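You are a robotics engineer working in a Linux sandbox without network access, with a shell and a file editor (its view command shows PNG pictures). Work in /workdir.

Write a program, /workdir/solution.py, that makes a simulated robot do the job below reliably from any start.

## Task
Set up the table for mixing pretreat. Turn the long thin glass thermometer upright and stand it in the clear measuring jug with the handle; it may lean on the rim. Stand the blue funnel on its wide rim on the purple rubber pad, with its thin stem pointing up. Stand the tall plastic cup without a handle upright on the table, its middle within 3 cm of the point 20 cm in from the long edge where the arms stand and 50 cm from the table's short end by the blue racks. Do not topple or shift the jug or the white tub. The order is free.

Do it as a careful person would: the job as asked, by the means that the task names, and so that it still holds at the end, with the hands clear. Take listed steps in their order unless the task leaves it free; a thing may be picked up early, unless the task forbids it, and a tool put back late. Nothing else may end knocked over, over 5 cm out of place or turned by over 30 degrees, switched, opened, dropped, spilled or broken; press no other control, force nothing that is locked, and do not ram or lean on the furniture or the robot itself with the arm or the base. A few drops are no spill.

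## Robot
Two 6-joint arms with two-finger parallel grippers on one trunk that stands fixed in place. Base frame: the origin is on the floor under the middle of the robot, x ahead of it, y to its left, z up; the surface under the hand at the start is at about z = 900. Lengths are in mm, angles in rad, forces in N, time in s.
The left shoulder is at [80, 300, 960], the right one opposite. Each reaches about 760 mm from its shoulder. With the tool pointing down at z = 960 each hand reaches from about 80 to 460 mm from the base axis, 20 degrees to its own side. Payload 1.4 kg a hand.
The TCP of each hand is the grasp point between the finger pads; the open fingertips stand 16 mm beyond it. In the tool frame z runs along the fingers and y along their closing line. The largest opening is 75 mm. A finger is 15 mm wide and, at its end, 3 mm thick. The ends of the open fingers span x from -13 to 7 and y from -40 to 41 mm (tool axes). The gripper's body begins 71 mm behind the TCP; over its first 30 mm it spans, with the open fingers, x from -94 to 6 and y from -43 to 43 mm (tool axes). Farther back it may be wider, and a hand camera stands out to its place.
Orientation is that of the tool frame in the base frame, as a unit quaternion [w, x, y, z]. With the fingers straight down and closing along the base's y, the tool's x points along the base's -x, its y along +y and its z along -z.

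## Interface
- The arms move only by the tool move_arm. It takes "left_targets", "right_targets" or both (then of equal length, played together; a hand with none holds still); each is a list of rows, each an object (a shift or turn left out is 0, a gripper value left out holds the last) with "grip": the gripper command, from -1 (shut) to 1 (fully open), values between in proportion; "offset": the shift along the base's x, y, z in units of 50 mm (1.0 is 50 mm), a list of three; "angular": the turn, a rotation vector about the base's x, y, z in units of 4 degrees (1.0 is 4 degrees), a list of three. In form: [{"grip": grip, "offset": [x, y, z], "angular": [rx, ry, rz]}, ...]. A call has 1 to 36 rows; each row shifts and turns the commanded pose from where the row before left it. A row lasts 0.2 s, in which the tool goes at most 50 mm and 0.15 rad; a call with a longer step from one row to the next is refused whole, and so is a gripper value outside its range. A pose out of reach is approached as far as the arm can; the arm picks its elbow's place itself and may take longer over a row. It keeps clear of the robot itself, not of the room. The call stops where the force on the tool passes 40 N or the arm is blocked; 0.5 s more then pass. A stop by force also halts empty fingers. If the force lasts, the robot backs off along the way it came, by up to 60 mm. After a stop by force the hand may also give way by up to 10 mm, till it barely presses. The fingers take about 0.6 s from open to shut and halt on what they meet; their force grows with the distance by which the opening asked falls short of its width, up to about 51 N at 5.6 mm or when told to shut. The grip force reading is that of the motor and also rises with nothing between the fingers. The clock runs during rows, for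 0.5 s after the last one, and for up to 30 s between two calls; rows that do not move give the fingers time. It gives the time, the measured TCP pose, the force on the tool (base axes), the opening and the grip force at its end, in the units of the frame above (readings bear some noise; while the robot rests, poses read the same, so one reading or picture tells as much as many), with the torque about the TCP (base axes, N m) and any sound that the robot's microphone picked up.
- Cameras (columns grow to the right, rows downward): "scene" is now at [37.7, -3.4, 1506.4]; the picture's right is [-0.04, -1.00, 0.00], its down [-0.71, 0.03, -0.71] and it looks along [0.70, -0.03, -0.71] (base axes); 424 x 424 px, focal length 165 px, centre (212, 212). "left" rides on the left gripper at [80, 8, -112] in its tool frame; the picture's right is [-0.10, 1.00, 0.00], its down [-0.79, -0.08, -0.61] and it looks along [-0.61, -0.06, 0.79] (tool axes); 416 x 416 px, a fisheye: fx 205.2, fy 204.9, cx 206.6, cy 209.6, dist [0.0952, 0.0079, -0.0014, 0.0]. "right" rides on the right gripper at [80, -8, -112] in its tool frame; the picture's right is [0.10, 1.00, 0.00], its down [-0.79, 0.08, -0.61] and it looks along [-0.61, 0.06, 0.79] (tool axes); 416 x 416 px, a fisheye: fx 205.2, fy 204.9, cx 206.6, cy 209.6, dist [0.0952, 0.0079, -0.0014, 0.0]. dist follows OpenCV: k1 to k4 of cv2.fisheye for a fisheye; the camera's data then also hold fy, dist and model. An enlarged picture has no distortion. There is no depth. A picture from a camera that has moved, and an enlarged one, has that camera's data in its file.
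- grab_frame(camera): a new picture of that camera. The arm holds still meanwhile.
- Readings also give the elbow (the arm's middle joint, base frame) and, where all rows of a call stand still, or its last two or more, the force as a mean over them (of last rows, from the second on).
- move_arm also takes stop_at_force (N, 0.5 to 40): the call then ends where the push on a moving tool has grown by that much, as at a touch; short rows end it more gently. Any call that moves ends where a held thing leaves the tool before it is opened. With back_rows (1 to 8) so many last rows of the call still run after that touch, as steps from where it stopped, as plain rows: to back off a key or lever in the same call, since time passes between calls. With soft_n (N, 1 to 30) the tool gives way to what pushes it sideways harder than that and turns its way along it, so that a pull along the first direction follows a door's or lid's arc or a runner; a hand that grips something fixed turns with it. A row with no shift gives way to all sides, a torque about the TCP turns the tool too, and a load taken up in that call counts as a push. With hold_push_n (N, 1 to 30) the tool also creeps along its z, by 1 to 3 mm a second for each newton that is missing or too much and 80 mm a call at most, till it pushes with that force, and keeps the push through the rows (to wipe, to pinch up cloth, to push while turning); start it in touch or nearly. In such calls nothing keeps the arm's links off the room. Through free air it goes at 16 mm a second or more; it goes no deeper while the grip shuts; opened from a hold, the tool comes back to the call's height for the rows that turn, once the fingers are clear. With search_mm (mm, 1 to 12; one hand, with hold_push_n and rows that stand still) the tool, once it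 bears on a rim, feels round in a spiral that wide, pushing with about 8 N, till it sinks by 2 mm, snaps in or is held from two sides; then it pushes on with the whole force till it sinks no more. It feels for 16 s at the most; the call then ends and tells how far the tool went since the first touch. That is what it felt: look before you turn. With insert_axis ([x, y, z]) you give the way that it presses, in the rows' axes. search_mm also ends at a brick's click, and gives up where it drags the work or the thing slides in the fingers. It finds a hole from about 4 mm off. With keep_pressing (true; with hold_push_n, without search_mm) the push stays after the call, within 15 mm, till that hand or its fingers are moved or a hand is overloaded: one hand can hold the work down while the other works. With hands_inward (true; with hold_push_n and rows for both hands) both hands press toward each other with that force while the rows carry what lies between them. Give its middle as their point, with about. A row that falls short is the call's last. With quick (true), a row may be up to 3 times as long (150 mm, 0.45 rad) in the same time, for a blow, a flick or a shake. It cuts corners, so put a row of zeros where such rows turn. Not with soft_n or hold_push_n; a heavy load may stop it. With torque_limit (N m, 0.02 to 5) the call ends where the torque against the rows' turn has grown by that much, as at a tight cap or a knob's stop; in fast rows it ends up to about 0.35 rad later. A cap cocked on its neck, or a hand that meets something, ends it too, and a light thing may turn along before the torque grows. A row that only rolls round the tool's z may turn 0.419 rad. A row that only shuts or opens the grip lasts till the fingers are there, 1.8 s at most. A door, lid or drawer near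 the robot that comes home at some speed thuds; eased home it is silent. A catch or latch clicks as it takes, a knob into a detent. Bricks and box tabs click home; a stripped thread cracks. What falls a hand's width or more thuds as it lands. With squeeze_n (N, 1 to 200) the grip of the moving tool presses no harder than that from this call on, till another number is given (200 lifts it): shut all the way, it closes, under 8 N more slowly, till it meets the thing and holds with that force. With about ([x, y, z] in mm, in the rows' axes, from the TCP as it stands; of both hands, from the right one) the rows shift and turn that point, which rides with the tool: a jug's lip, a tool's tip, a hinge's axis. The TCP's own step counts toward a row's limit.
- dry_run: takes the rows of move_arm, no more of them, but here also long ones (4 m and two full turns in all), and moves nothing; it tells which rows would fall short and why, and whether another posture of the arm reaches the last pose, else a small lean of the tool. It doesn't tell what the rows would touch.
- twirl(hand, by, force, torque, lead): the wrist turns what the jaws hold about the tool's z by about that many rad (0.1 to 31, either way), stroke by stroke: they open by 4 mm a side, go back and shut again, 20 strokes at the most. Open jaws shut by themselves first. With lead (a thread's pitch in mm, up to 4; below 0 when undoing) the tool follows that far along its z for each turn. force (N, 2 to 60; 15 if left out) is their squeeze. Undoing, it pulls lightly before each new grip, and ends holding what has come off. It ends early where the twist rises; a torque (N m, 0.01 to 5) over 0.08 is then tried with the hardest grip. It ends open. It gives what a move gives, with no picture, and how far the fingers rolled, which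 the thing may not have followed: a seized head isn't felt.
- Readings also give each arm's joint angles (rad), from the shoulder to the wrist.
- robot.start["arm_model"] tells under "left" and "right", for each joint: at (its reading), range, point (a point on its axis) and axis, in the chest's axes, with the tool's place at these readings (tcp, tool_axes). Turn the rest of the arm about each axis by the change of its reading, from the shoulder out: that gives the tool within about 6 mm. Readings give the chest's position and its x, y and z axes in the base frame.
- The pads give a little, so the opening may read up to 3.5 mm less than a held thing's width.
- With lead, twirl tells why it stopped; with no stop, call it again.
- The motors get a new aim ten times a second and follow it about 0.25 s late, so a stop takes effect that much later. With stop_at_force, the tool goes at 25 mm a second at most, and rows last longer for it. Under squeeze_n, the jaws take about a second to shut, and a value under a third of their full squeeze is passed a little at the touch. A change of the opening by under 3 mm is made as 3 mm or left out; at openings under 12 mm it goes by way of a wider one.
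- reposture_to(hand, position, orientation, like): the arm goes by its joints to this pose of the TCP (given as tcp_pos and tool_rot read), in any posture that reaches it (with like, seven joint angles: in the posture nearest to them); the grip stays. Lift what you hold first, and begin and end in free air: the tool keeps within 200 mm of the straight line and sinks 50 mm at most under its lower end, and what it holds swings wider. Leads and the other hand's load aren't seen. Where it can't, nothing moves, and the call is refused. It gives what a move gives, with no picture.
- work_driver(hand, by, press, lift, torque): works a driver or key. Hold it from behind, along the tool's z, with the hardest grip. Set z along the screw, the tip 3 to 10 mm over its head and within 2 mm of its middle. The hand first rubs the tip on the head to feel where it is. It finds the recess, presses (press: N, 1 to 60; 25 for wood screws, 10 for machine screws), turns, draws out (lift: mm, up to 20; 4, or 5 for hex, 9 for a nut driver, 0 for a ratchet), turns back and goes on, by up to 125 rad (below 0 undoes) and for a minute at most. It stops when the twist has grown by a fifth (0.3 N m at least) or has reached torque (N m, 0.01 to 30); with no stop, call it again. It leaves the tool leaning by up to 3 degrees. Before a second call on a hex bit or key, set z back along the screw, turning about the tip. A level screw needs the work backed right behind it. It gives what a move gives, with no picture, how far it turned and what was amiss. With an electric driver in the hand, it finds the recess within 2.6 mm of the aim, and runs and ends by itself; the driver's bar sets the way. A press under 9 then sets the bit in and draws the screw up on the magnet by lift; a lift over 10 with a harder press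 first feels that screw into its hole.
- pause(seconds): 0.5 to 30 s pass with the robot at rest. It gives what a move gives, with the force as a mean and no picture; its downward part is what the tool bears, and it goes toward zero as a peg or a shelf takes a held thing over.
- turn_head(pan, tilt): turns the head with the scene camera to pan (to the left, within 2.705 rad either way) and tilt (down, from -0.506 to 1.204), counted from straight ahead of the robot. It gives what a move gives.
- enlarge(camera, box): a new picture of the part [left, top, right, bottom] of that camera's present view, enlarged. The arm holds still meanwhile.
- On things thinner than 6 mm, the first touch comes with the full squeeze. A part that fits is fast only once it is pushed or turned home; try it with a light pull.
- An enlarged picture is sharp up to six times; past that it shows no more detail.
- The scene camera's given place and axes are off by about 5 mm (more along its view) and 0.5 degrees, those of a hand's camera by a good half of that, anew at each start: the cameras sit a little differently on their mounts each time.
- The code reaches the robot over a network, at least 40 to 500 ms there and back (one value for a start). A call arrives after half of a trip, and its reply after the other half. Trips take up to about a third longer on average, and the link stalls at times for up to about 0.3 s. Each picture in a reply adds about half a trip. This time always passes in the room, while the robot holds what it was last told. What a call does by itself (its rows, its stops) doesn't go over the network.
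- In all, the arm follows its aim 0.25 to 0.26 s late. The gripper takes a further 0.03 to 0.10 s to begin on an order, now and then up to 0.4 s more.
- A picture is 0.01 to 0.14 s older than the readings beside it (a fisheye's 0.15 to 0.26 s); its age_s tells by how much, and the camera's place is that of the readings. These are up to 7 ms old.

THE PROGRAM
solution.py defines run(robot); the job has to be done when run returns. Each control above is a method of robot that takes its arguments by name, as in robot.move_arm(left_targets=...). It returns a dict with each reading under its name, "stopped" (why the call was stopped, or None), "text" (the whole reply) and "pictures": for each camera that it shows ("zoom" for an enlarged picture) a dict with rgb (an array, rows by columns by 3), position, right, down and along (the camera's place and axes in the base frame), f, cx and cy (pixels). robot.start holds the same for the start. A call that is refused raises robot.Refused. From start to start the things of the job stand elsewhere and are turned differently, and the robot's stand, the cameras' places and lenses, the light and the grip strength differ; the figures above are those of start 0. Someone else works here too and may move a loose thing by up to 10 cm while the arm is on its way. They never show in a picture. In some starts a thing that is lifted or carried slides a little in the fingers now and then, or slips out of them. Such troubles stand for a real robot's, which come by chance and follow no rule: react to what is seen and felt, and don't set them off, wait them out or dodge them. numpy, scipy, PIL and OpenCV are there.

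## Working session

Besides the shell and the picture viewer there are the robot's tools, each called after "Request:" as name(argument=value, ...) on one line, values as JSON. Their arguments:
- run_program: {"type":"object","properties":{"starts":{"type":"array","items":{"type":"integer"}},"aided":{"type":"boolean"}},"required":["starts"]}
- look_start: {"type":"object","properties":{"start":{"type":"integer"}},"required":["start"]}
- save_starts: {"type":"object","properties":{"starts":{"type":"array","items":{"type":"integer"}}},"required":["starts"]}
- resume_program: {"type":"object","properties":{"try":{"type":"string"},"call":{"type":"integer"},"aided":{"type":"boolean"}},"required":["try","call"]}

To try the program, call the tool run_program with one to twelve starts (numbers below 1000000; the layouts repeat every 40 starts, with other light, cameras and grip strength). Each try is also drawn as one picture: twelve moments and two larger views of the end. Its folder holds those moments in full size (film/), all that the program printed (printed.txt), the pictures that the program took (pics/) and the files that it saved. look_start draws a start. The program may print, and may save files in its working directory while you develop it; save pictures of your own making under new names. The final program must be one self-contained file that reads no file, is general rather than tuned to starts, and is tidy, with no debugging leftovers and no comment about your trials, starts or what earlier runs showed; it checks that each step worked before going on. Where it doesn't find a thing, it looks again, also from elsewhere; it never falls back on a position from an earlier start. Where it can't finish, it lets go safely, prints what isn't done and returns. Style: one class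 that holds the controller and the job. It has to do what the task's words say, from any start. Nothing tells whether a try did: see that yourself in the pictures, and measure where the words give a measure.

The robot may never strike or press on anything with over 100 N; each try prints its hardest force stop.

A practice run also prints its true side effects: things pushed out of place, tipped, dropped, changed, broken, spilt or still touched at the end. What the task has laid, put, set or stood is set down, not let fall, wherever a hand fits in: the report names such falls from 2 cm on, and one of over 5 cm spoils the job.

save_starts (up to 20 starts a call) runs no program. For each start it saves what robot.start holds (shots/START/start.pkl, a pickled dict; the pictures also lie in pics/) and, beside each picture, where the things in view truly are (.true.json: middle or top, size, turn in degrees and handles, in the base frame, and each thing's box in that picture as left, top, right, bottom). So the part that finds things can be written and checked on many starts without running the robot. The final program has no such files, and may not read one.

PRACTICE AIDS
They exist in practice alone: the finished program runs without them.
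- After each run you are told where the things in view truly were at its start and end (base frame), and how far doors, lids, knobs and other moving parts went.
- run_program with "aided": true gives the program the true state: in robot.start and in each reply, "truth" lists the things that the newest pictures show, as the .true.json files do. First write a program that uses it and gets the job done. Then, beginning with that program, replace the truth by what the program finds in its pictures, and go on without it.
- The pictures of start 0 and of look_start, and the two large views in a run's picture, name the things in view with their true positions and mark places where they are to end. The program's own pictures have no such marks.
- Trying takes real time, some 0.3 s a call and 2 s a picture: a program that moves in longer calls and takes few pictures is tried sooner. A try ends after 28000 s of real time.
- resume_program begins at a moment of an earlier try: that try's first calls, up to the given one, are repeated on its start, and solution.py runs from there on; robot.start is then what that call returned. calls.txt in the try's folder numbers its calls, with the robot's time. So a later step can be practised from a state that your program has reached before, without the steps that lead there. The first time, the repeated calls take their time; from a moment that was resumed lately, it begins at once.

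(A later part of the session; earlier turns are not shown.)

Request:
run_program(starts=[6213,6214,6215,6216,6217,6218,6219,6220,6221,6222])

```text
start 6213: the program ran to its end; ended at 269 s after 151 calls; force stops 0; side effects: none; picture: runs/097_start6213/film.png
truly, at the start (base frame, mm): lab thermometer middle [532.0, -48.0, 905.0], turned -99.0 degrees; measuring jug middle [392.0, -288.0, 972.0], turned -65.0 degrees; funnel middle [670.0, 63.0, 962.0], turned 118.0 degrees; rubber pad middle [469.0, 284.0, 906.0], turned -12.0 degrees; plastic cup middle [718.0, 253.0, 970.0], turned -66.0 degrees; white table far end top [680.0, -20.0, 900.0], turned 0.0 degrees; white ink tub middle [860.0, 177.0, 954.0], turned -11.0 degrees; sleeve hoop middle [427.0, -604.0, 989.0], turned -16.0 degrees; sleeve hoop middle [443.0, -610.0, 974.0], turned 0.0 degrees; bar clamp middle [322.0, -804.0, 791.0], turned 0.0 degrees; sleeve platen middle [473.0, -809.0, 941.0], turned 0.0 degrees
truly, at the end (base frame, mm): lab thermometer middle [365.0, -235.0, 1024.0], turned 110.0 degrees; measuring jug middle [392.0, -288.0, 972.0], turned -65.0 degrees; funnel middle [462.0, 286.0, 974.0], turned 133.0 degrees; rubber pad middle [469.0, 284.0, 906.0], turned -12.0 degrees; plastic cup middle [503.0, -5.0, 970.0], turned -111.0 degrees; white ink tub middle [860.0, 177.0, 954.0], turned -11.0 degrees; sleeve hoop middle [427.0, -604.0, 989.0], turned -16.0 degrees; bar clamp middle [322.0, -804.0, 791.0], turned 0.0 degrees; sleeve hoop middle [443.0, -610.0, 974.0], turned 0.0 degrees
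The table is set.

start 6214: the program ran to its end; ended at 222 s after 110 calls; force stops 0; side effects: none; picture: runs/097_start6214/film.png
truly, at the start (base frame, mm): lab thermometer middle [345.0, -148.0, 905.0], turned -109.0 degrees; measuring jug middle [491.0, -447.0, 972.0], turned 162.0 degrees; funnel middle [729.0, -138.0, 962.0], turned -30.0 degrees; rubber pad middle [476.0, 43.0, 906.0], turned 86.0 degrees; plastic cup middle [684.0, 185.0, 970.0], turned -180.0 degrees; white table far end top [680.0, -120.0, 900.0], turned 0.0 degrees; white ink tub middle [838.0, 19.0, 954.0], turned -173.0 degrees; sleeve hoop middle [427.0, -704.0, 989.0], turned -16.0 degrees; sleeve hoop middle [443.0, -710.0, 974.0], turned 0.0 degrees
truly, at the end (base frame, mm): lab thermometer middle [465.0, -418.0, 1053.0], turned 152.0 degrees; measuring jug middle [491.0, -447.0, 972.0], turned 162.0 degrees; funnel middle [484.0, 46.0, 974.0], turned -5.0 degrees; rubber pad middle [476.0, 43.0, 906.0], turned 86.0 degrees; plastic cup middle [497.0, -98.0, 970.0], turned 151.0 degrees; white table far end top [680.0, -120.0, 900.0], turned 0.0 degrees; white ink tub middle [838.0, 19.0, 954.0], turned -173.0 degrees; sleeve hoop middle [427.0, -704.0, 989.0], turned -16.0 degrees; sleeve hoop middle [443.0, -710.0, 974.0], turned 0.0 degrees
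truly, parts that move: second cuff lock turns from 0 (shut) to 100 (open) degrees: -1 at the start, -1 to -1 on the way, -1 at the end
The table is set.

start 6215: the program ran to its end; ended at 384 s after 194 calls; force stops 0; side effects: none; picture: runs/097_start6215/film.png
truly, at the start (base frame, mm): lab thermometer middle [469.0, 17.0, 905.0], turned -121.0 degrees; measuring jug middle [655.0, -335.0, 972.0], turned 70.0 degrees; funnel middle [788.0, -82.0, 962.0], turned 58.0 degrees; rubber pad middle [579.0, 265.0, 906.0], turned 39.0 degrees; plastic cup middle [746.0, 116.0, 970.0], turned 175.0 degrees; white table far end top [680.0, -120.0, 900.0], turned 0.0 degrees; white ink tub middle [1025.0, -9.0, 954.0], turned 68.0 degrees; sleeve hoop middle [427.0, -704.0, 989.0], turned -16.0 degrees; sleeve hoop middle [443.0, -710.0, 974.0], turned 0.0 degrees; bar clamp middle [322.0, -904.0, 791.0], turned 0.0 degrees
truly, at the end (base frame, mm): lab thermometer middle [612.0, -313.0, 1053.0], turned 141.0 degrees; measuring jug middle [655.0, -335.0, 972.0], turned 70.0 degrees; funnel middle [575.0, 269.0, 974.0], turned 100.0 degrees; rubber pad middle [579.0, 265.0, 906.0], turned 39.0 degrees; plastic cup middle [499.0, -100.0, 970.0], turned -178.0 degrees; white table far end top [680.0, -120.0, 900.0], turned 0.0 degrees; white ink tub middle [1025.0, -9.0, 954.0], turned 68.0 degrees; sleeve hoop middle [427.0, -704.0, 989.0], turned -16.0 degrees; sleeve hoop middle [443.0, -710.0, 974.0], turned 0.0 degrees
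truly, parts that move: second cuff lock turns from 0 (shut) to 100 (open) degrees: -1 at the start, -1 to -1 on the way, -1 at the end
The table is set.

start 6216: the program ran to its end; ended at 402 s after 201 calls; force stops 0; side effects: none; picture: runs/097_start6216/film.png
truly, at the start (base frame, mm): lab thermometer middle [464.0, -49.0, 905.0], turned -117.0 degrees; measuring jug middle [450.0, -296.0, 972.0], turned -180.0 degrees; funnel middle [653.0, 25.0, 962.0], turned -43.0 degrees; rubber pad middle [605.0, 318.0, 906.0], turned -25.0 degrees; plastic cup middle [797.0, 249.0, 970.0], turned 58.0 degrees; white table far end top [730.0, 30.0, 900.0], turned 0.0 degrees; white ink tub middle [869.0, 26.0, 954.0], turned 74.0 degrees; sleeve hoop middle [477.0, -554.0, 989.0], turned -16.0 degrees; sleeve hoop middle [493.0, -560.0, 974.0], turned 0.0 degrees; bar clamp middle [372.0, -754.0, 791.0], turned 0.0 degrees; clamp jaw middle [309.0, -754.0, 774.0], slid to 0.5 (shut 0.0, open -105.0); clamp trigger middle [237.0, -754.0, 691.0], turned to -0.0 degrees (shut 0.0, open 24.0); sleeve platen middle [523.0, -759.0, 941.0], turned 0.0 degrees
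truly, at the end (base frame, mm): lab thermometer middle [413.0, -300.0, 1053.0], turned -171.0 degrees; measuring jug middle [450.0, -296.0, 972.0], turned -180.0 degrees; funnel middle [616.0, 303.0, 974.0], turned -17.0 degrees; rubber pad middle [605.0, 318.0, 906.0], turned -25.0 degrees; plastic cup middle [561.0, 43.0, 970.0], turned -29.0 degrees; white table far end top [730.0, 30.0, 900.0], turned 0.0 degrees; white ink tub middle [869.0, 26.0, 954.0], turned 74.0 degrees; bar clamp middle [372.0, -754.0, 791.0], turned 0.0 degrees; sleeve hoop middle [477.0, -554.0, 989.0], turned -16.0 degrees
truly, parts that move: clamp jaw slides from 0 (shut) to -105 (open) mm: 0.5 at the start, 0.5 to 0.5 on the way, 0.5 at the end; clamp trigger turns from 0 (shut) to 24 (open) degrees: -0 at the start, -0 to -0 on the way, -0 at the end
The table is set.

start 6217: the program ran to its end; ended at 413 s after 205 calls; force stops 0; side effects: none; picture: runs/097_start6217/film.png
truly, at the start (base frame, mm): lab thermometer middle [507.0, -211.0, 905.0], turned 78.0 degrees; measuring jug middle [693.0, -313.0, 972.0], turned 112.0 degrees; funnel middle [710.0, -85.0, 962.0], turned 41.0 degrees; rubber pad middle [640.0, 201.0, 906.0], turned -94.0 degrees; plastic cup middle [797.0, 100.0, 970.0], turned 0.0 degrees; white table far end top [730.0, -170.0, 900.0], turned 0.0 degrees; white ink tub middle [1040.0, -100.0, 954.0], turned -23.0 degrees
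truly, at the end (base frame, mm): lab thermometer middle [647.0, -327.0, 1053.0], turned 178.0 degrees; measuring jug middle [693.0, -313.0, 972.0], turned 113.0 degrees; funnel middle [633.0, 197.0, 974.0], turned 68.0 degrees; rubber pad middle [640.0, 201.0, 906.0], turned -94.0 degrees; plastic cup middle [558.0, -166.0, 970.0], turned -52.0 degrees; white table far end top [730.0, -170.0, 900.0], turned 0.0 degrees; white ink tub middle [1040.0, -100.0, 954.0], turned -23.0 degrees
The table is set.

start 6218: the program ran to its end; ended at 284 s after 165 calls; force stops 0; side effects: none; picture: runs/097_start6218/film.png
truly, at the start (base frame, mm): lab thermometer middle [420.0, -6.0, 905.0], turned 32.0 degrees; measuring jug middle [437.0, -333.0, 972.0], turned 174.0 degrees; funnel middle [667.0, -29.0, 962.0], turned 85.0 degrees; rubber pad middle [436.0, 292.0, 906.0], turned 65.0 degrees; plastic cup middle [628.0, 327.0, 970.0], turned 3.0 degrees; white ink tub middle [729.0, 126.0, 954.0], turned 112.0 degrees; sleeve hoop middle [427.0, -604.0, 989.0], turned -16.0 degrees; sleeve hoop middle [443.0, -610.0, 974.0], turned 0.0 degrees; bar clamp middle [322.0, -804.0, 791.0], turned 0.0 degrees; sleeve platen middle [473.0, -809.0, 941.0], turned 0.0 degrees
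truly, at the end (base frame, mm): lab thermometer middle [415.0, -371.0, 1053.0], turned -131.0 degrees; measuring jug middle [437.0, -333.0, 972.0], turned 174.0 degrees; funnel middle [430.0, 296.0, 974.0], turned 114.0 degrees; rubber pad middle [436.0, 292.0, 906.0], turned 65.0 degrees; plastic cup middle [500.0, -4.0, 970.0], turned -34.0 degrees; white table far end top [680.0, -20.0, 900.0], turned 0.0 degrees; white ink tub middle [729.0, 126.0, 954.0], turned 112.0 degrees; sleeve hoop middle [427.0, -604.0, 989.0], turned -16.0 degrees; bar clamp middle [322.0, -804.0, 791.0], turned 0.0 degrees; sleeve hoop middle [443.0, -610.0, 974.0], turned 0.0 degrees
truly, parts that move: second cuff lock turns from 0 (shut) to 100 (open) degrees: -1 at the start, -1 to -1 on the way, -1 at the end
Moving the rod: the left arm stopped: stopped in row 9 (left hand): the held thing left the tool; the commanded pose is now the measured one
The table is set.

start 6219: the program ran to its end; ended at 298 s after 153 calls; force stops 0; side effects: none; picture: runs/097_start6219/film.png
truly, at the start (base frame, mm): lab thermometer middle [474.0, -21.0, 905.0], turned 128.0 degrees; measuring jug middle [509.0, -260.0, 972.0], turned -157.0 degrees; funnel middle [705.0, -36.0, 962.0], turned 38.0 degrees; rubber pad middle [527.0, 326.0, 906.0], turned -84.0 degrees; plastic cup middle [780.0, 225.0, 970.0], turned 175.0 degrees; white table far end top [780.0, -20.0, 900.0], turned 0.0 degrees; white ink tub middle [937.0, 76.0, 954.0], turned 176.0 degrees; sleeve hoop middle [527.0, -604.0, 989.0], turned -16.0 degrees; sleeve hoop middle [543.0, -610.0, 974.0], turned 0.0 degrees
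truly, at the end (base frame, mm): lab thermometer middle [485.0, -291.0, 1053.0], turned -131.0 degrees; measuring jug middle [509.0, -260.0, 972.0], turned -157.0 degrees; funnel middle [529.0, 332.0, 974.0], turned 71.0 degrees; rubber pad middle [527.0, 326.0, 906.0], turned -84.0 degrees; plastic cup middle [598.0, -6.0, 970.0], turned 94.0 degrees; white ink tub middle [937.0, 76.0, 954.0], turned 176.0 degrees
The table is set.

start 6220: the program ran to its end; ended at 223 s after 126 calls; force stops 0; side effects: none; picture: runs/097_start6220/film.png
truly, at the start (base frame, mm): lab thermometer middle [470.0, -44.0, 905.0], turned 115.0 degrees; measuring jug middle [505.0, -457.0, 972.0], turned -134.0 degrees; funnel middle [647.0, -135.0, 962.0], turned -86.0 degrees; rubber pad middle [430.0, 204.0, 906.0], turned -112.0 degrees; plastic cup middle [714.0, 119.0, 970.0], turned -5.0 degrees; white table far end top [730.0, -170.0, 900.0], turned 0.0 degrees; white ink tub middle [886.0, 42.0, 954.0], turned 163.0 degrees
truly, at the end (base frame, mm): lab thermometer middle [463.0, -446.0, 1053.0], turned -172.0 degrees; measuring jug middle [505.0, -457.0, 972.0], turned -134.0 degrees; funnel middle [436.0, 204.0, 974.0], turned -46.0 degrees; rubber pad middle [430.0, 204.0, 906.0], turned -112.0 degrees; plastic cup middle [548.0, -164.0, 970.0], turned -26.0 degrees; white ink tub middle [886.0, 42.0, 954.0], turned 163.0 degrees
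The table is set.

start 6221: the program ran to its end; ended at 300 s after 152 calls; force stops 0; side effects: none; picture: runs/097_start6221/film.png
truly, at the start (base frame, mm): lab thermometer middle [442.0, -6.0, 905.0], turned 20.0 degrees; measuring jug middle [460.0, -264.0, 972.0], turned -32.0 degrees; funnel middle [605.0, 178.0, 962.0], turned 132.0 degrees; rubber pad middle [428.0, 306.0, 906.0], turned 85.0 degrees; plastic cup middle [689.0, 353.0, 970.0], turned 137.0 degrees; white table far end top [680.0, -70.0, 900.0], turned 0.0 degrees; white ink tub middle [776.0, 71.0, 954.0], turned -90.0 degrees; sleeve hoop middle [427.0, -654.0, 989.0], turned -16.0 degrees; sleeve hoop middle [443.0, -660.0, 974.0], turned 0.0 degrees; bar clamp middle [322.0, -854.0, 791.0], turned 0.0 degrees
truly, at the end (base frame, mm): lab thermometer middle [409.0, -215.0, 1052.0], turned 129.0 degrees; measuring jug middle [460.0, -264.0, 972.0], turned -31.0 degrees; funnel middle [418.0, 305.0, 974.0], turned 147.0 degrees; rubber pad middle [428.0, 306.0, 906.0], turned 85.0 degrees; plastic cup middle [518.0, -48.0, 970.0], turned 93.0 degrees; white ink tub middle [776.0, 71.0, 954.0], turned -90.0 degrees; sleeve hoop middle [427.0, -654.0, 989.0], turned -16.0 degrees; sleeve hoop middle [443.0, -660.0, 974.0], turned 0.0 degrees; bar clamp middle [322.0, -854.0, 791.0], turned 0.0 degrees
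Moving the rod: the left hand has no room for a grip
The table is set.

start 6222: the program ran to its end; ended at 412 s after 223 calls; force stops 0; side effects: none; picture: runs/097_start6222/film.png
truly, at the start (base frame, mm): lab thermometer middle [477.0, -67.0, 905.0], turned -118.0 degrees; measuring jug middle [547.0, -429.0, 972.0], turned -144.0 degrees; funnel middle [802.0, -131.0, 962.0], turned 79.0 degrees; rubber pad middle [477.0, 209.0, 906.0], turned -57.0 degrees; plastic cup middle [827.0, 170.0, 970.0], turned 42.0 degrees; white table far end top [780.0, -220.0, 900.0], turned 0.0 degrees; white ink tub middle [977.0, 41.0, 954.0], turned 60.0 degrees
truly, at the end (base frame, mm): lab thermometer middle [508.0, -420.0, 1053.0], turned -172.0 degrees; measuring jug middle [547.0, -429.0, 972.0], turned -144.0 degrees; funnel middle [472.0, 216.0, 974.0], turned 124.0 degrees; rubber pad middle [477.0, 209.0, 906.0], turned -57.0 degrees; plastic cup middle [599.0, -200.0, 970.0], turned -13.0 degrees; white ink tub middle [977.0, 41.0, 954.0], turned 60.0 degrees
The table is set.
```

Request:
run_program(starts=[6223,6224,6225,6226,6227,6228,6229,6230,6231,6232])

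```text
start 6223: the program ran to its end; ended at 500 s after 246 calls; force stops 0; side effects: none; picture: runs/098_start6223/film.png
truly, at the start (base frame, mm): lab thermometer middle [437.0, -204.0, 905.0], turned -132.0 degrees; measuring jug middle [501.0, -494.0, 972.0], turned -5.0 degrees; funnel middle [830.0, -271.0, 962.0], turned 62.0 degrees; rubber pad middle [516.0, 132.0, 906.0], turned -90.0 degrees; plastic cup middle [796.0, 115.0, 970.0], turned 32.0 degrees; white table far end top [680.0, -220.0, 900.0], turned 0.0 degrees; white ink tub middle [1006.0, -31.0, 954.0], turned 98.0 degrees; sleeve hoop middle [427.0, -804.0, 989.0], turned -16.0 degrees; sleeve hoop middle [443.0, -810.0, 974.0], turned 0.0 degrees
truly, at the end (base frame, mm): lab thermometer middle [447.0, -481.0, 1027.0], turned 151.0 degrees; measuring jug middle [501.0, -494.0, 972.0], turned -5.0 degrees; funnel middle [518.0, 128.0, 974.0], turned 127.0 degrees; rubber pad middle [516.0, 132.0, 906.0], turned -90.0 degrees; plastic cup middle [504.0, -199.0, 970.0], turned 53.0 degrees; white table far end top [680.0, -220.0, 900.0], turned 0.0 degrees; white ink tub middle [1006.0, -31.0, 954.0], turned 98.0 degrees; sleeve hoop middle [427.0, -804.0, 989.0], turned -16.0 degrees
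truly, parts that move: second cuff lock turns from 0 (shut) to 100 (open) degrees: -1 at the start, -1 to -1 on the way, -1 at the end
The table is set.

start 6224: the program ran to its end; ended at 459 s after 258 calls; force stops 0; side effects: none; picture: runs/098_start6224/film.png
truly, at the start (base frame, mm): lab thermometer middle [463.0, 9.0, 905.0], turned 77.0 degrees; measuring jug middle [662.0, -335.0, 972.0], turned -20.0 degrees; funnel middle [645.0, -52.0, 962.0], turned 96.0 degrees; rubber pad middle [619.0, 329.0, 906.0], turned -60.0 degrees; plastic cup middle [797.0, 325.0, 970.0], turned -170.0 degrees; white table far end top [780.0, -20.0, 900.0], turned 0.0 degrees; white ink tub middle [874.0, -20.0, 954.0], turned -131.0 degrees; sleeve hoop middle [527.0, -604.0, 989.0], turned -16.0 degrees; sleeve hoop middle [543.0, -610.0, 974.0], turned 0.0 degrees
truly, at the end (base frame, mm): lab thermometer middle [593.0, -331.0, 1053.0], turned -176.0 degrees; measuring jug middle [662.0, -335.0, 972.0], turned -20.0 degrees; funnel middle [613.0, 327.0, 974.0], turned 127.0 degrees; rubber pad middle [619.0, 329.0, 906.0], turned -60.0 degrees; plastic cup middle [614.0, 5.0, 970.0], turned 110.0 degrees; white table far end top [780.0, -20.0, 900.0], turned 0.0 degrees; white ink tub middle [874.0, -20.0, 954.0], turned -131.0 degrees
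truly, parts that move: second cuff lock turns from 0 (shut) to 100 (open) degrees: -1 at the start, -1 to -1 on the way, -1 at the end
Moving the rod: the right hand does not see the rod where it was
Moving the rod: the right arm stopped: stopped in row 3 (right hand): the held thing left the tool; the commanded pose is now the measured one
Moving the rod: the right arm stopped: stopped in row 8 (right hand): the held thing left the tool; the commanded pose is now the measured one
The table is set.

start 6225: the program ran to its end; ended at 357 s after 158 calls; force stops 0; side effects: none; picture: runs/098_start6225/film.png
truly, at the start (base frame, mm): lab thermometer middle [440.0, 57.0, 905.0], turned -119.0 degrees; measuring jug middle [614.0, -260.0, 972.0], turned 88.0 degrees; funnel middle [751.0, -17.0, 962.0], turned 68.0 degrees; rubber pad middle [562.0, 292.0, 906.0], turned -126.0 degrees; plastic cup middle [766.0, 395.0, 970.0], turned -133.0 degrees; white table far end top [680.0, -20.0, 900.0], turned 0.0 degrees; white ink tub middle [936.0, 2.0, 954.0], turned 94.0 degrees; sleeve hoop middle [427.0, -604.0, 989.0], turned -16.0 degrees; sleeve hoop middle [443.0, -610.0, 974.0], turned 0.0 degrees; bar clamp middle [322.0, -804.0, 791.0], turned 0.0 degrees; sleeve platen middle [473.0, -809.0, 941.0], turned 0.0 degrees
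truly, at the end (base frame, mm): lab thermometer middle [561.0, -273.0, 1052.0], turned 174.0 degrees; measuring jug middle [614.0, -260.0, 972.0], turned 88.0 degrees; funnel middle [547.0, 303.0, 974.0], turned 103.0 degrees; rubber pad middle [562.0, 292.0, 906.0], turned -126.0 degrees; plastic cup middle [486.0, -3.0, 970.0], turned -139.0 degrees; white table far end top [680.0, -20.0, 900.0], turned 0.0 degrees; white ink tub middle [936.0, 2.0, 954.0], turned 94.0 degrees; sleeve hoop middle [427.0, -604.0, 989.0], turned -16.0 degrees; bar clamp middle [322.0, -804.0, 791.0], turned 0.0 degrees; sleeve hoop middle [443.0, -610.0, 974.0], turned 0.0 degrees
truly, parts that move: second cuff lock turns from 0 (shut) to 100 (open) degrees: -1 at the start, -1 to -1 on the way, -1 at the end
The table is set.

start 6226: the program ran to its end; ended at 397 s after 206 calls; force stops 0; side effects: none; picture: runs/098_start6226/film.png
truly, at the start (base frame, mm): lab thermometer middle [478.0, 28.0, 905.0], turned 107.0 degrees; measuring jug middle [492.0, -340.0, 972.0], turned -122.0 degrees; funnel middle [683.0, -75.0, 962.0], turned -106.0 degrees; rubber pad middle [627.0, 180.0, 906.0], turned 128.0 degrees; plastic cup middle [831.0, 288.0, 970.0], turned -80.0 degrees; white table far end top [780.0, -120.0, 900.0], turned 0.0 degrees; white ink tub middle [932.0, -11.0, 954.0], turned -90.0 degrees
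truly, at the end (base frame, mm): lab thermometer middle [500.0, -275.0, 1053.0], turned 84.0 degrees; measuring jug middle [492.0, -340.0, 972.0], turned -122.0 degrees; funnel middle [623.0, 165.0, 974.0], turned -86.0 degrees; rubber pad middle [627.0, 180.0, 906.0], turned 128.0 degrees; plastic cup middle [607.0, -94.0, 970.0], turned -104.0 degrees; white ink tub middle [932.0, -11.0, 954.0], turned -90.0 degrees
The table is set.

start 6227: the program ran to its end; ended at 203 s after 113 calls; force stops 0; side effects: none; picture: runs/098_start6227/film.png
truly, at the start (base frame, mm): lab thermometer middle [421.0, -19.0, 905.0], turned 50.0 degrees; measuring jug middle [398.0, -258.0, 972.0], turned -100.0 degrees; funnel middle [666.0, -100.0, 962.0], turned -111.0 degrees; rubber pad middle [417.0, 231.0, 906.0], turned -67.0 degrees; plastic cup middle [625.0, 302.0, 970.0], turned -130.0 degrees; white table far end top [680.0, -20.0, 900.0], turned 0.0 degrees; white ink tub middle [783.0, 144.0, 954.0], turned 77.0 degrees; sleeve hoop middle [427.0, -604.0, 989.0], turned -16.0 degrees; sleeve hoop middle [443.0, -610.0, 974.0], turned 0.0 degrees; bar clamp middle [322.0, -804.0, 791.0], turned 0.0 degrees; sleeve platen middle [473.0, -809.0, 941.0], turned 0.0 degrees
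truly, at the end (base frame, mm): lab thermometer middle [396.0, -188.0, 1052.0], turned 101.0 degrees; measuring jug middle [398.0, -258.0, 972.0], turned -100.0 degrees; funnel middle [421.0, 227.0, 974.0], turned -61.0 degrees; rubber pad middle [417.0, 231.0, 906.0], turned -67.0 degrees; plastic cup middle [500.0, -8.0, 970.0], turned -167.0 degrees; white table far end top [680.0, -20.0, 900.0], turned 0.0 degrees; white ink tub middle [783.0, 144.0, 954.0], turned 77.0 degrees; sleeve hoop middle [427.0, -604.0, 989.0], turned -16.0 degrees; bar clamp middle [322.0, -804.0, 791.0], turned 0.0 degrees; sleeve hoop middle [443.0, -610.0, 974.0], turned 0.0 degrees
The table is set.

start 6228: the program ran to its end; ended at 481 s after 215 calls; force stops 0; side effects: none; picture: runs/098_start6228/film.png
truly, at the start (base frame, mm): lab thermometer middle [491.0, -91.0, 905.0], turned 48.0 degrees; measuring jug middle [668.0, -318.0, 972.0], turned 7.0 degrees; funnel middle [796.0, -84.0, 962.0], turned 141.0 degrees; rubber pad middle [566.0, 330.0, 906.0], turned 177.0 degrees; plastic cup middle [708.0, 95.0, 970.0], turned -114.0 degrees; white table far end top [730.0, -70.0, 900.0], turned 0.0 degrees; white ink tub middle [916.0, 133.0, 954.0], turned -178.0 degrees; sleeve hoop middle [477.0, -654.0, 989.0], turned -16.0 degrees; sleeve hoop middle [493.0, -660.0, 974.0], turned 0.0 degrees
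truly, at the end (base frame, mm): lab thermometer middle [590.0, -328.0, 1051.0], turned -162.0 degrees; measuring jug middle [668.0, -318.0, 972.0], turned 7.0 degrees; funnel middle [560.0, 324.0, 974.0], turned -143.0 degrees; rubber pad middle [566.0, 330.0, 906.0], turned 177.0 degrees; plastic cup middle [547.0, -62.0, 970.0], turned -133.0 degrees; white table far end top [730.0, -70.0, 900.0], turned 0.0 degrees; white ink tub middle [916.0, 133.0, 954.0], turned -178.0 degrees; sleeve hoop middle [477.0, -654.0, 989.0], turned -16.0 degrees
Moving the rod: the right hand does not see the rod where it was
The table is set.

start 6229: the program ran to its end; ended at 449 s after 241 calls; force stops 0; side effects: none; picture: runs/098_start6229/film.png
truly, at the start (base frame, mm): lab thermometer middle [537.0, 73.0, 905.0], turned -38.0 degrees; measuring jug middle [561.0, -325.0, 972.0], turned 147.0 degrees; funnel middle [770.0, 162.0, 962.0], turned -102.0 degrees; rubber pad middle [563.0, 322.0, 906.0], turned -37.0 degrees; plastic cup middle [772.0, 317.0, 970.0], turned 156.0 degrees; white table far end top [830.0, -70.0, 900.0], turned 0.0 degrees; white ink tub middle [966.0, 225.0, 954.0], turned 160.0 degrees
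truly, at the end (base frame, mm): lab thermometer middle [535.0, -329.0, 1028.0], turned 179.0 degrees; measuring jug middle [561.0, -325.0, 972.0], turned 147.0 degrees; funnel middle [559.0, 306.0, 974.0], turned -97.0 degrees; rubber pad middle [563.0, 322.0, 906.0], turned -37.0 degrees; plastic cup middle [658.0, -50.0, 970.0], turned 114.0 degrees; white ink tub middle [966.0, 225.0, 954.0], turned 160.0 degrees
Moving the funnel: no clear way for the left arm
Moving the funnel: no clear way for the left arm
The table is set.

start 6230: the program ran to its end; ended at 302 s after 160 calls; force stops 0; side effects: none; picture: runs/098_start6230/film.png
truly, at the start (base frame, mm): lab thermometer middle [511.0, 102.0, 905.0], turned 157.0 degrees; measuring jug middle [578.0, -228.0, 972.0], turned 166.0 degrees; funnel middle [746.0, 26.0, 962.0], turned 1.0 degrees; rubber pad middle [587.0, 327.0, 906.0], turned 92.0 degrees; plastic cup middle [758.0, 364.0, 970.0], turned 134.0 degrees; white table far end top [780.0, -20.0, 900.0], turned 0.0 degrees; white ink tub middle [938.0, -3.0, 954.0], turned 79.0 degrees; sleeve hoop middle [527.0, -604.0, 989.0], turned -16.0 degrees; sleeve hoop middle [543.0, -610.0, 974.0], turned 0.0 degrees
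truly, at the end (base frame, mm): lab thermometer middle [541.0, -234.0, 1053.0], turned -175.0 degrees; measuring jug middle [578.0, -228.0, 972.0], turned 166.0 degrees; funnel middle [594.0, 328.0, 974.0], turned 36.0 degrees; rubber pad middle [587.0, 327.0, 906.0], turned 92.0 degrees; plastic cup middle [606.0, -4.0, 970.0], turned 151.0 degrees; white ink tub middle [938.0, -3.0, 954.0], turned 79.0 degrees
The table is set.

start 6231: the program ran to its end; ended at 196 s after 120 calls; force stops 0; side effects: none; picture: runs/098_start6231/film.png
truly, at the start (base frame, mm): lab thermometer middle [417.0, -101.0, 905.0], turned 152.0 degrees; measuring jug middle [498.0, -327.0, 972.0], turned -51.0 degrees; funnel middle [672.0, 65.0, 962.0], turned -166.0 degrees; rubber pad middle [366.0, 274.0, 906.0], turned 174.0 degrees; plastic cup middle [652.0, 266.0, 970.0], turned 61.0 degrees; white table far end top [680.0, -120.0, 900.0], turned 0.0 degrees; white ink tub middle [854.0, 178.0, 954.0], turned 160.0 degrees; sleeve hoop middle [427.0, -704.0, 989.0], turned -16.0 degrees; sleeve hoop middle [443.0, -710.0, 974.0], turned 0.0 degrees
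truly, at the end (base frame, mm): lab thermometer middle [437.0, -317.0, 1053.0], turned -174.0 degrees; measuring jug middle [498.0, -327.0, 972.0], turned -51.0 degrees; funnel middle [358.0, 265.0, 974.0], turned -146.0 degrees; rubber pad middle [366.0, 274.0, 906.0], turned 175.0 degrees; plastic cup middle [501.0, -103.0, 970.0], turned 22.0 degrees; white table far end top [680.0, -120.0, 900.0], turned 0.0 degrees; white ink tub middle [854.0, 178.0, 954.0], turned 160.0 degrees; sleeve hoop middle [427.0, -704.0, 989.0], turned -16.0 degrees; sleeve hoop middle [443.0, -710.0, 974.0], turned 0.0 degrees
The table is set.

start 6232: the program ran to its end; ended at 374 s after 175 calls; force stops 0; side effects: none; picture: runs/098_start6232/film.png
truly, at the start (base frame, mm): lab thermometer middle [477.0, -117.0, 905.0], turned -154.0 degrees; measuring jug middle [502.0, -343.0, 972.0], turned 130.0 degrees; funnel middle [566.0, 90.0, 962.0], turned -25.0 degrees; rubber pad middle [524.0, 304.0, 906.0], turned 66.0 degrees; plastic cup middle [672.0, 267.0, 970.0], turned -103.0 degrees; white table far end top [730.0, -120.0, 900.0], turned 0.0 degrees; white ink tub middle [869.0, -5.0, 954.0], turned 67.0 degrees
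truly, at the end (base frame, mm): lab thermometer middle [473.0, -320.0, 1053.0], turned 137.0 degrees; measuring jug middle [502.0, -343.0, 972.0], turned 130.0 degrees; funnel middle [532.0, 295.0, 974.0], turned -5.0 degrees; rubber pad middle [524.0, 304.0, 906.0], turned 66.0 degrees; plastic cup middle [552.0, -97.0, 970.0], turned -149.0 degrees; white ink tub middle [869.0, -5.0, 954.0], turned 67.0 degrees; sleeve hoop middle [477.0, -704.0, 989.0], turned -16.0 degrees
Moving the rod: the right hand does not see the rod where it was
Moving the rod: the right arm stopped: stopped in row 8 (right hand): the held thing left the tool; the commanded pose is now the measured one
The table is set.
```

Request:
run_program(starts=[6233,6234,6235,6236,6237,6238,6239,6240,6241,6242])

```text
start 6233: the program ran to its end; ended at 333 s after 153 calls; force stops 0; side effects: none; picture: runs/099_start6233/film.png
truly, at the start (base frame, mm): lab thermometer middle [446.0, -18.0, 905.0], turned -116.0 degrees; measuring jug middle [617.0, -300.0, 972.0], turned 121.0 degrees; funnel middle [663.0, 77.0, 962.0], turned -82.0 degrees; rubber pad middle [571.0, 267.0, 906.0], turned 87.0 degrees; plastic cup middle [772.0, 386.0, 970.0], turned -39.0 degrees; white table far end top [730.0, -20.0, 900.0], turned 0.0 degrees; white ink tub middle [994.0, 124.0, 954.0], turned 84.0 degrees; sleeve hoop middle [477.0, -604.0, 989.0], turned -16.0 degrees; sleeve hoop middle [493.0, -610.0, 974.0], turned 0.0 degrees
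truly, at the end (base frame, mm): lab thermometer middle [572.0, -315.0, 1053.0], turned -173.0 degrees; measuring jug middle [616.0, -301.0, 972.0], turned 120.0 degrees; funnel middle [575.0, 252.0, 974.0], turned -52.0 degrees; rubber pad middle [571.0, 267.0, 906.0], turned 87.0 degrees; plastic cup middle [554.0, 0.0, 970.0], turned -89.0 degrees; white table far end top [730.0, -20.0, 900.0], turned 0.0 degrees; white ink tub middle [994.0, 124.0, 954.0], turned 84.0 degrees; bar clamp middle [372.0, -804.0, 791.0], turned 0.0 degrees; sleeve hoop middle [477.0, -604.0, 989.0], turned -16.0 degrees
truly, parts that move: second cuff lock turns from 0 (shut) to 100 (open) degrees: -1 at the start, -1 to -1 on the way, -1 at the end
Drawing the cup nearer: the left hand does not see the cup where it was
The table is set.

start 6234: the program ran to its end; ended at 316 s after 154 calls; force stops 0; side effects: none; picture: runs/099_start6234/film.png
truly, at the start (base frame, mm): lab thermometer middle [400.0, -70.0, 905.0], turned 154.0 degrees; measuring jug middle [519.0, -311.0, 972.0], turned -174.0 degrees; funnel middle [672.0, 13.0, 962.0], turned -178.0 degrees; rubber pad middle [549.0, 186.0, 906.0], turned -40.0 degrees; plastic cup middle [625.0, 337.0, 970.0], turned -13.0 degrees; white table far end top [680.0, -70.0, 900.0], turned 0.0 degrees; white ink tub middle [880.0, -6.0, 954.0], turned -91.0 degrees; sleeve hoop middle [427.0, -654.0, 989.0], turned -16.0 degrees; sleeve hoop middle [443.0, -660.0, 974.0], turned 0.0 degrees; bar clamp middle [322.0, -854.0, 791.0], turned 0.0 degrees
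truly, at the end (base frame, mm): lab thermometer middle [483.0, -310.0, 1053.0], turned -174.0 degrees; measuring jug middle [519.0, -311.0, 972.0], turned -174.0 degrees; funnel middle [539.0, 184.0, 974.0], turned -168.0 degrees; rubber pad middle [549.0, 186.0, 906.0], turned -40.0 degrees; plastic cup middle [504.0, -40.0, 970.0], turned -40.0 degrees; white table far end top [680.0, -70.0, 900.0], turned 0.0 degrees; white ink tub middle [880.0, -6.0, 954.0], turned -91.0 degrees; sleeve hoop middle [427.0, -654.0, 989.0], turned -16.0 degrees; sleeve hoop middle [443.0, -660.0, 974.0], turned 0.0 degrees; bar clamp middle [322.0, -854.0, 791.0], turned 0.0 degrees
Moving the rod: the right hand does not see the rod where it was
Moving the rod: the right arm stopped: stopped in row 6 (right hand): the held thing left the tool; the commanded pose is now the measured one
The table is set.

start 6235: the program ran to its end; ended at 381 s after 174 calls; force stops 0; side effects: none; picture: runs/099_start6235/film.png
truly, at the start (base frame, mm): lab thermometer middle [586.0, -98.0, 905.0], turned 108.0 degrees; measuring jug middle [412.0, -348.0, 972.0], turned 172.0 degrees; funnel middle [737.0, -86.0, 962.0], turned 168.0 degrees; rubber pad middle [565.0, 282.0, 906.0], turned 166.0 degrees; plastic cup middle [726.0, 118.0, 970.0], turned 87.0 degrees; white table far end top [680.0, -120.0, 900.0], turned 0.0 degrees; white ink tub middle [902.0, -142.0, 954.0], turned 30.0 degrees; sleeve hoop middle [427.0, -704.0, 989.0], turned -16.0 degrees; sleeve hoop middle [443.0, -710.0, 974.0], turned 0.0 degrees; bar clamp middle [322.0, -904.0, 791.0], turned 0.0 degrees
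truly, at the end (base frame, mm): lab thermometer middle [389.0, -315.0, 1053.0], turned 135.0 degrees; measuring jug middle [412.0, -348.0, 972.0], turned 172.0 degrees; funnel middle [560.0, 267.0, 974.0], turned -132.0 degrees; rubber pad middle [565.0, 282.0, 906.0], turned 166.0 degrees; plastic cup middle [498.0, -103.0, 970.0], turned 52.0 degrees; white ink tub middle [902.0, -142.0, 954.0], turned 30.0 degrees; sleeve hoop middle [427.0, -704.0, 989.0], turned -16.0 degrees; sleeve hoop middle [443.0, -710.0, 974.0], turned 0.0 degrees
The table is set.

start 6236: the program ran to its end; ended at 217 s after 118 calls; force stops 0; side effects: none; picture: runs/099_start6236/film.png
truly, at the start (base frame, mm): lab thermometer middle [483.0, -96.0, 905.0], turned -68.0 degrees; measuring jug middle [513.0, -383.0, 972.0], turned 175.0 degrees; funnel middle [702.0, 38.0, 962.0], turned 162.0 degrees; rubber pad middle [457.0, 188.0, 906.0], turned -31.0 degrees; plastic cup middle [668.0, 191.0, 970.0], turned 16.0 degrees; white table far end top [730.0, -170.0, 900.0], turned 0.0 degrees; white ink tub middle [876.0, -84.0, 954.0], turned -3.0 degrees
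truly, at the end (base frame, mm): lab thermometer middle [492.0, -347.0, 1053.0], turned 135.0 degrees; measuring jug middle [513.0, -383.0, 972.0], turned 175.0 degrees; funnel middle [452.0, 187.0, 974.0], turned 162.0 degrees; rubber pad middle [457.0, 188.0, 906.0], turned -31.0 degrees; plastic cup middle [557.0, -146.0, 970.0], turned -9.0 degrees; white table far end top [730.0, -170.0, 900.0], turned 0.0 degrees; white ink tub middle [876.0, -84.0, 954.0], turned -3.0 degrees
The table is set.

start 6237: the program ran to its end; ended at 461 s after 249 calls; force stops 0; side effects: none; picture: runs/099_start6237/film.png
truly, at the start (base frame, mm): lab thermometer middle [516.0, 0.0, 905.0], turned -148.0 degrees; measuring jug middle [574.0, -373.0, 972.0], turned 119.0 degrees; funnel middle [765.0, 2.0, 962.0], turned -178.0 degrees; rubber pad middle [505.0, 199.0, 906.0], turned 43.0 degrees; plastic cup middle [786.0, 141.0, 970.0], turned -7.0 degrees; white table far end top [780.0, -220.0, 900.0], turned 0.0 degrees; white ink tub middle [952.0, -15.0, 954.0], turned 54.0 degrees
truly, at the end (base frame, mm): lab thermometer middle [544.0, -398.0, 1029.0], turned -177.0 degrees; measuring jug middle [574.0, -373.0, 972.0], turned 119.0 degrees; funnel middle [495.0, 186.0, 974.0], turned -147.0 degrees; rubber pad middle [505.0, 199.0, 906.0], turned 43.0 degrees; plastic cup middle [598.0, -200.0, 970.0], turned -72.0 degrees; white ink tub middle [952.0, -15.0, 954.0], turned 54.0 degrees
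The table is set.

start 6238: the program ran to its end; ended at 252 s after 141 calls; force stops 0; side effects: none; picture: runs/099_start6238/film.png
truly, at the start (base frame, mm): lab thermometer middle [465.0, -130.0, 905.0], turned -136.0 degrees; measuring jug middle [623.0, -346.0, 972.0], turned -87.0 degrees; funnel middle [672.0, -58.0, 962.0], turned -76.0 degrees; rubber pad middle [473.0, 273.0, 906.0], turned -75.0 degrees; plastic cup middle [719.0, 194.0, 970.0], turned 91.0 degrees; white ink tub middle [889.0, -4.0, 954.0], turned -144.0 degrees; sleeve hoop middle [427.0, -654.0, 989.0], turned -16.0 degrees; sleeve hoop middle [443.0, -660.0, 974.0], turned 0.0 degrees; bar clamp middle [322.0, -854.0, 791.0], turned 0.0 degrees
truly, at the end (base frame, mm): lab thermometer middle [585.0, -294.0, 1053.0], turned 136.0 degrees; measuring jug middle [623.0, -346.0, 972.0], turned -87.0 degrees; funnel middle [478.0, 262.0, 974.0], turned -51.0 degrees; rubber pad middle [473.0, 273.0, 906.0], turned -75.0 degrees; plastic cup middle [501.0, -51.0, 970.0], turned 63.0 degrees; white table far end top [680.0, -70.0, 900.0], turned 0.0 degrees; white ink tub middle [889.0, -4.0, 954.0], turned -144.0 degrees; sleeve hoop middle [427.0, -654.0, 989.0], turned -16.0 degrees; sleeve hoop middle [443.0, -660.0, 974.0], turned 0.0 degrees; bar clamp middle [322.0, -854.0, 791.0], turned 0.0 degrees
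truly, parts that move: second cuff lock turns from 0 (shut) to 100 (open) degrees: -1 at the start, -1 to -1 on the way, -1 at the end
The table is set.

start 6239: the program ran to its end; ended at 334 s after 151 calls; force stops 0; side effects: none; picture: runs/099_start6239/film.png
truly, at the start (base frame, mm): lab thermometer middle [426.0, -34.0, 905.0], turned -38.0 degrees; measuring jug middle [482.0, -283.0, 972.0], turned -77.0 degrees; funnel middle [673.0, -111.0, 962.0], turned -177.0 degrees; rubber pad middle [443.0, 251.0, 906.0], turned 5.0 degrees; plastic cup middle [680.0, 265.0, 970.0], turned -134.0 degrees; white table far end top [680.0, -20.0, 900.0], turned 0.0 degrees; white ink tub middle [931.0, -19.0, 954.0], turned -146.0 degrees; sleeve hoop middle [427.0, -604.0, 989.0], turned -16.0 degrees; sleeve hoop middle [443.0, -610.0, 974.0], turned 0.0 degrees; bar clamp middle [322.0, -804.0, 791.0], turned 0.0 degrees; sleeve platen middle [473.0, -809.0, 941.0], turned 0.0 degrees
truly, at the end (base frame, mm): lab thermometer middle [443.0, -231.0, 1053.0], turned 133.0 degrees; measuring jug middle [482.0, -283.0, 972.0], turned -77.0 degrees; funnel middle [443.0, 232.0, 974.0], turned -122.0 degrees; rubber pad middle [443.0, 251.0, 906.0], turned 5.0 degrees; plastic cup middle [502.0, -16.0, 970.0], turned -157.0 degrees; white table far end top [680.0, -20.0, 900.0], turned 0.0 degrees; white ink tub middle [931.0, -19.0, 954.0], turned -146.0 degrees; sleeve hoop middle [427.0, -604.0, 989.0], turned -16.0 degrees; bar clamp middle [322.0, -804.0, 791.0], turned 0.0 degrees; sleeve hoop middle [443.0, -610.0, 974.0], turned 0.0 degrees
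The table is set.

start 6240: the program ran to its end; ended at 219 s after 121 calls; force stops 0; side effects: none; picture: runs/099_start6240/film.png
truly, at the start (base frame, mm): lab thermometer middle [449.0, -94.0, 905.0], turned -45.0 degrees; measuring jug middle [621.0, -336.0, 972.0], turned -3.0 degrees; funnel middle [686.0, -15.0, 962.0], turned -116.0 degrees; rubber pad middle [500.0, 301.0, 906.0], turned 146.0 degrees; plastic cup middle [677.0, 376.0, 970.0], turned -126.0 degrees; white table far end top [680.0, -20.0, 900.0], turned 0.0 degrees; white ink tub middle [963.0, 170.0, 954.0], turned -148.0 degrees; sleeve hoop middle [427.0, -604.0, 989.0], turned -16.0 degrees; sleeve hoop middle [443.0, -610.0, 974.0], turned 0.0 degrees; bar clamp middle [322.0, -804.0, 791.0], turned 0.0 degrees; sleeve platen middle [473.0, -809.0, 941.0], turned 0.0 degrees
truly, at the end (base frame, mm): lab thermometer middle [543.0, -332.0, 1051.0], turned 180.0 degrees; measuring jug middle [621.0, -336.0, 972.0], turned -3.0 degrees; funnel middle [490.0, 287.0, 974.0], turned -80.0 degrees; rubber pad middle [500.0, 301.0, 906.0], turned 146.0 degrees; plastic cup middle [492.0, -3.0, 970.0], turned -163.0 degrees; white table far end top [680.0, -20.0, 900.0], turned 0.0 degrees; white ink tub middle [963.0, 170.0, 954.0], turned -148.0 degrees; sleeve hoop middle [427.0, -604.0, 989.0], turned -16.0 degrees; bar clamp middle [322.0, -804.0, 791.0], turned 0.0 degrees; sleeve hoop middle [443.0, -610.0, 974.0], turned 0.0 degrees
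truly, parts that move: second cuff lock turns from 0 (shut) to 100 (open) degrees: -1 at the start, -1 to -1 on the way, -1 at the end
The table is set.

start 6241: the program ran to its end; ended at 254 s after 115 calls; force stops 0; side effects: none; picture: runs/099_start6241/film.png
truly, at the start (base frame, mm): lab thermometer middle [433.0, -57.0, 905.0], turned -91.0 degrees; measuring jug middle [575.0, -323.0, 972.0], turned -55.0 degrees; funnel middle [743.0, 10.0, 962.0], turned 103.0 degrees; rubber pad middle [491.0, 287.0, 906.0], turned -82.0 degrees; plastic cup middle [678.0, 287.0, 970.0], turned 92.0 degrees; white table far end top [780.0, -120.0, 900.0], turned 0.0 degrees; white ink tub middle [951.0, 19.0, 954.0], turned 156.0 degrees
truly, at the end (base frame, mm): lab thermometer middle [516.0, -312.0, 1053.0], turned -173.0 degrees; measuring jug middle [575.0, -323.0, 972.0], turned -55.0 degrees; funnel middle [483.0, 289.0, 974.0], turned 130.0 degrees; rubber pad middle [491.0, 287.0, 906.0], turned -82.0 degrees; plastic cup middle [604.0, -97.0, 970.0], turned 39.0 degrees; white table far end top [780.0, -120.0, 900.0], turned 0.0 degrees; white ink tub middle [951.0, 19.0, 954.0], turned 156.0 degrees
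The table is set.

start 6242: the program ran to its end; ended at 577 s after 352 calls; force stops 0; side effects: none; picture: runs/099_start6242/film.png
truly, at the start (base frame, mm): lab thermometer middle [666.0, -251.0, 905.0], turned 178.0 degrees; measuring jug middle [452.0, -507.0, 972.0], turned -53.0 degrees; funnel middle [681.0, -100.0, 962.0], turned 97.0 degrees; rubber pad middle [541.0, 85.0, 906.0], turned 104.0 degrees; plastic cup middle [815.0, 185.0, 970.0], turned 56.0 degrees; white table far end top [680.0, -220.0, 900.0], turned 0.0 degrees; white ink tub middle [920.0, -127.0, 954.0], turned 86.0 degrees; sleeve hoop middle [427.0, -804.0, 989.0], turned -16.0 degrees; sleeve hoop middle [443.0, -810.0, 974.0], turned 0.0 degrees
truly, at the end (base frame, mm): lab thermometer middle [391.0, -497.0, 1052.0], turned -164.0 degrees; measuring jug middle [452.0, -507.0, 972.0], turned -53.0 degrees; funnel middle [523.0, 82.0, 974.0], turned 139.0 degrees; rubber pad middle [541.0, 85.0, 906.0], turned 104.0 degrees; plastic cup middle [497.0, -203.0, 970.0], turned 85.0 degrees; white table far end top [680.0, -220.0, 900.0], turned 0.0 degrees; white ink tub middle [920.0, -127.0, 954.0], turned 86.0 degrees
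The table is set.
```

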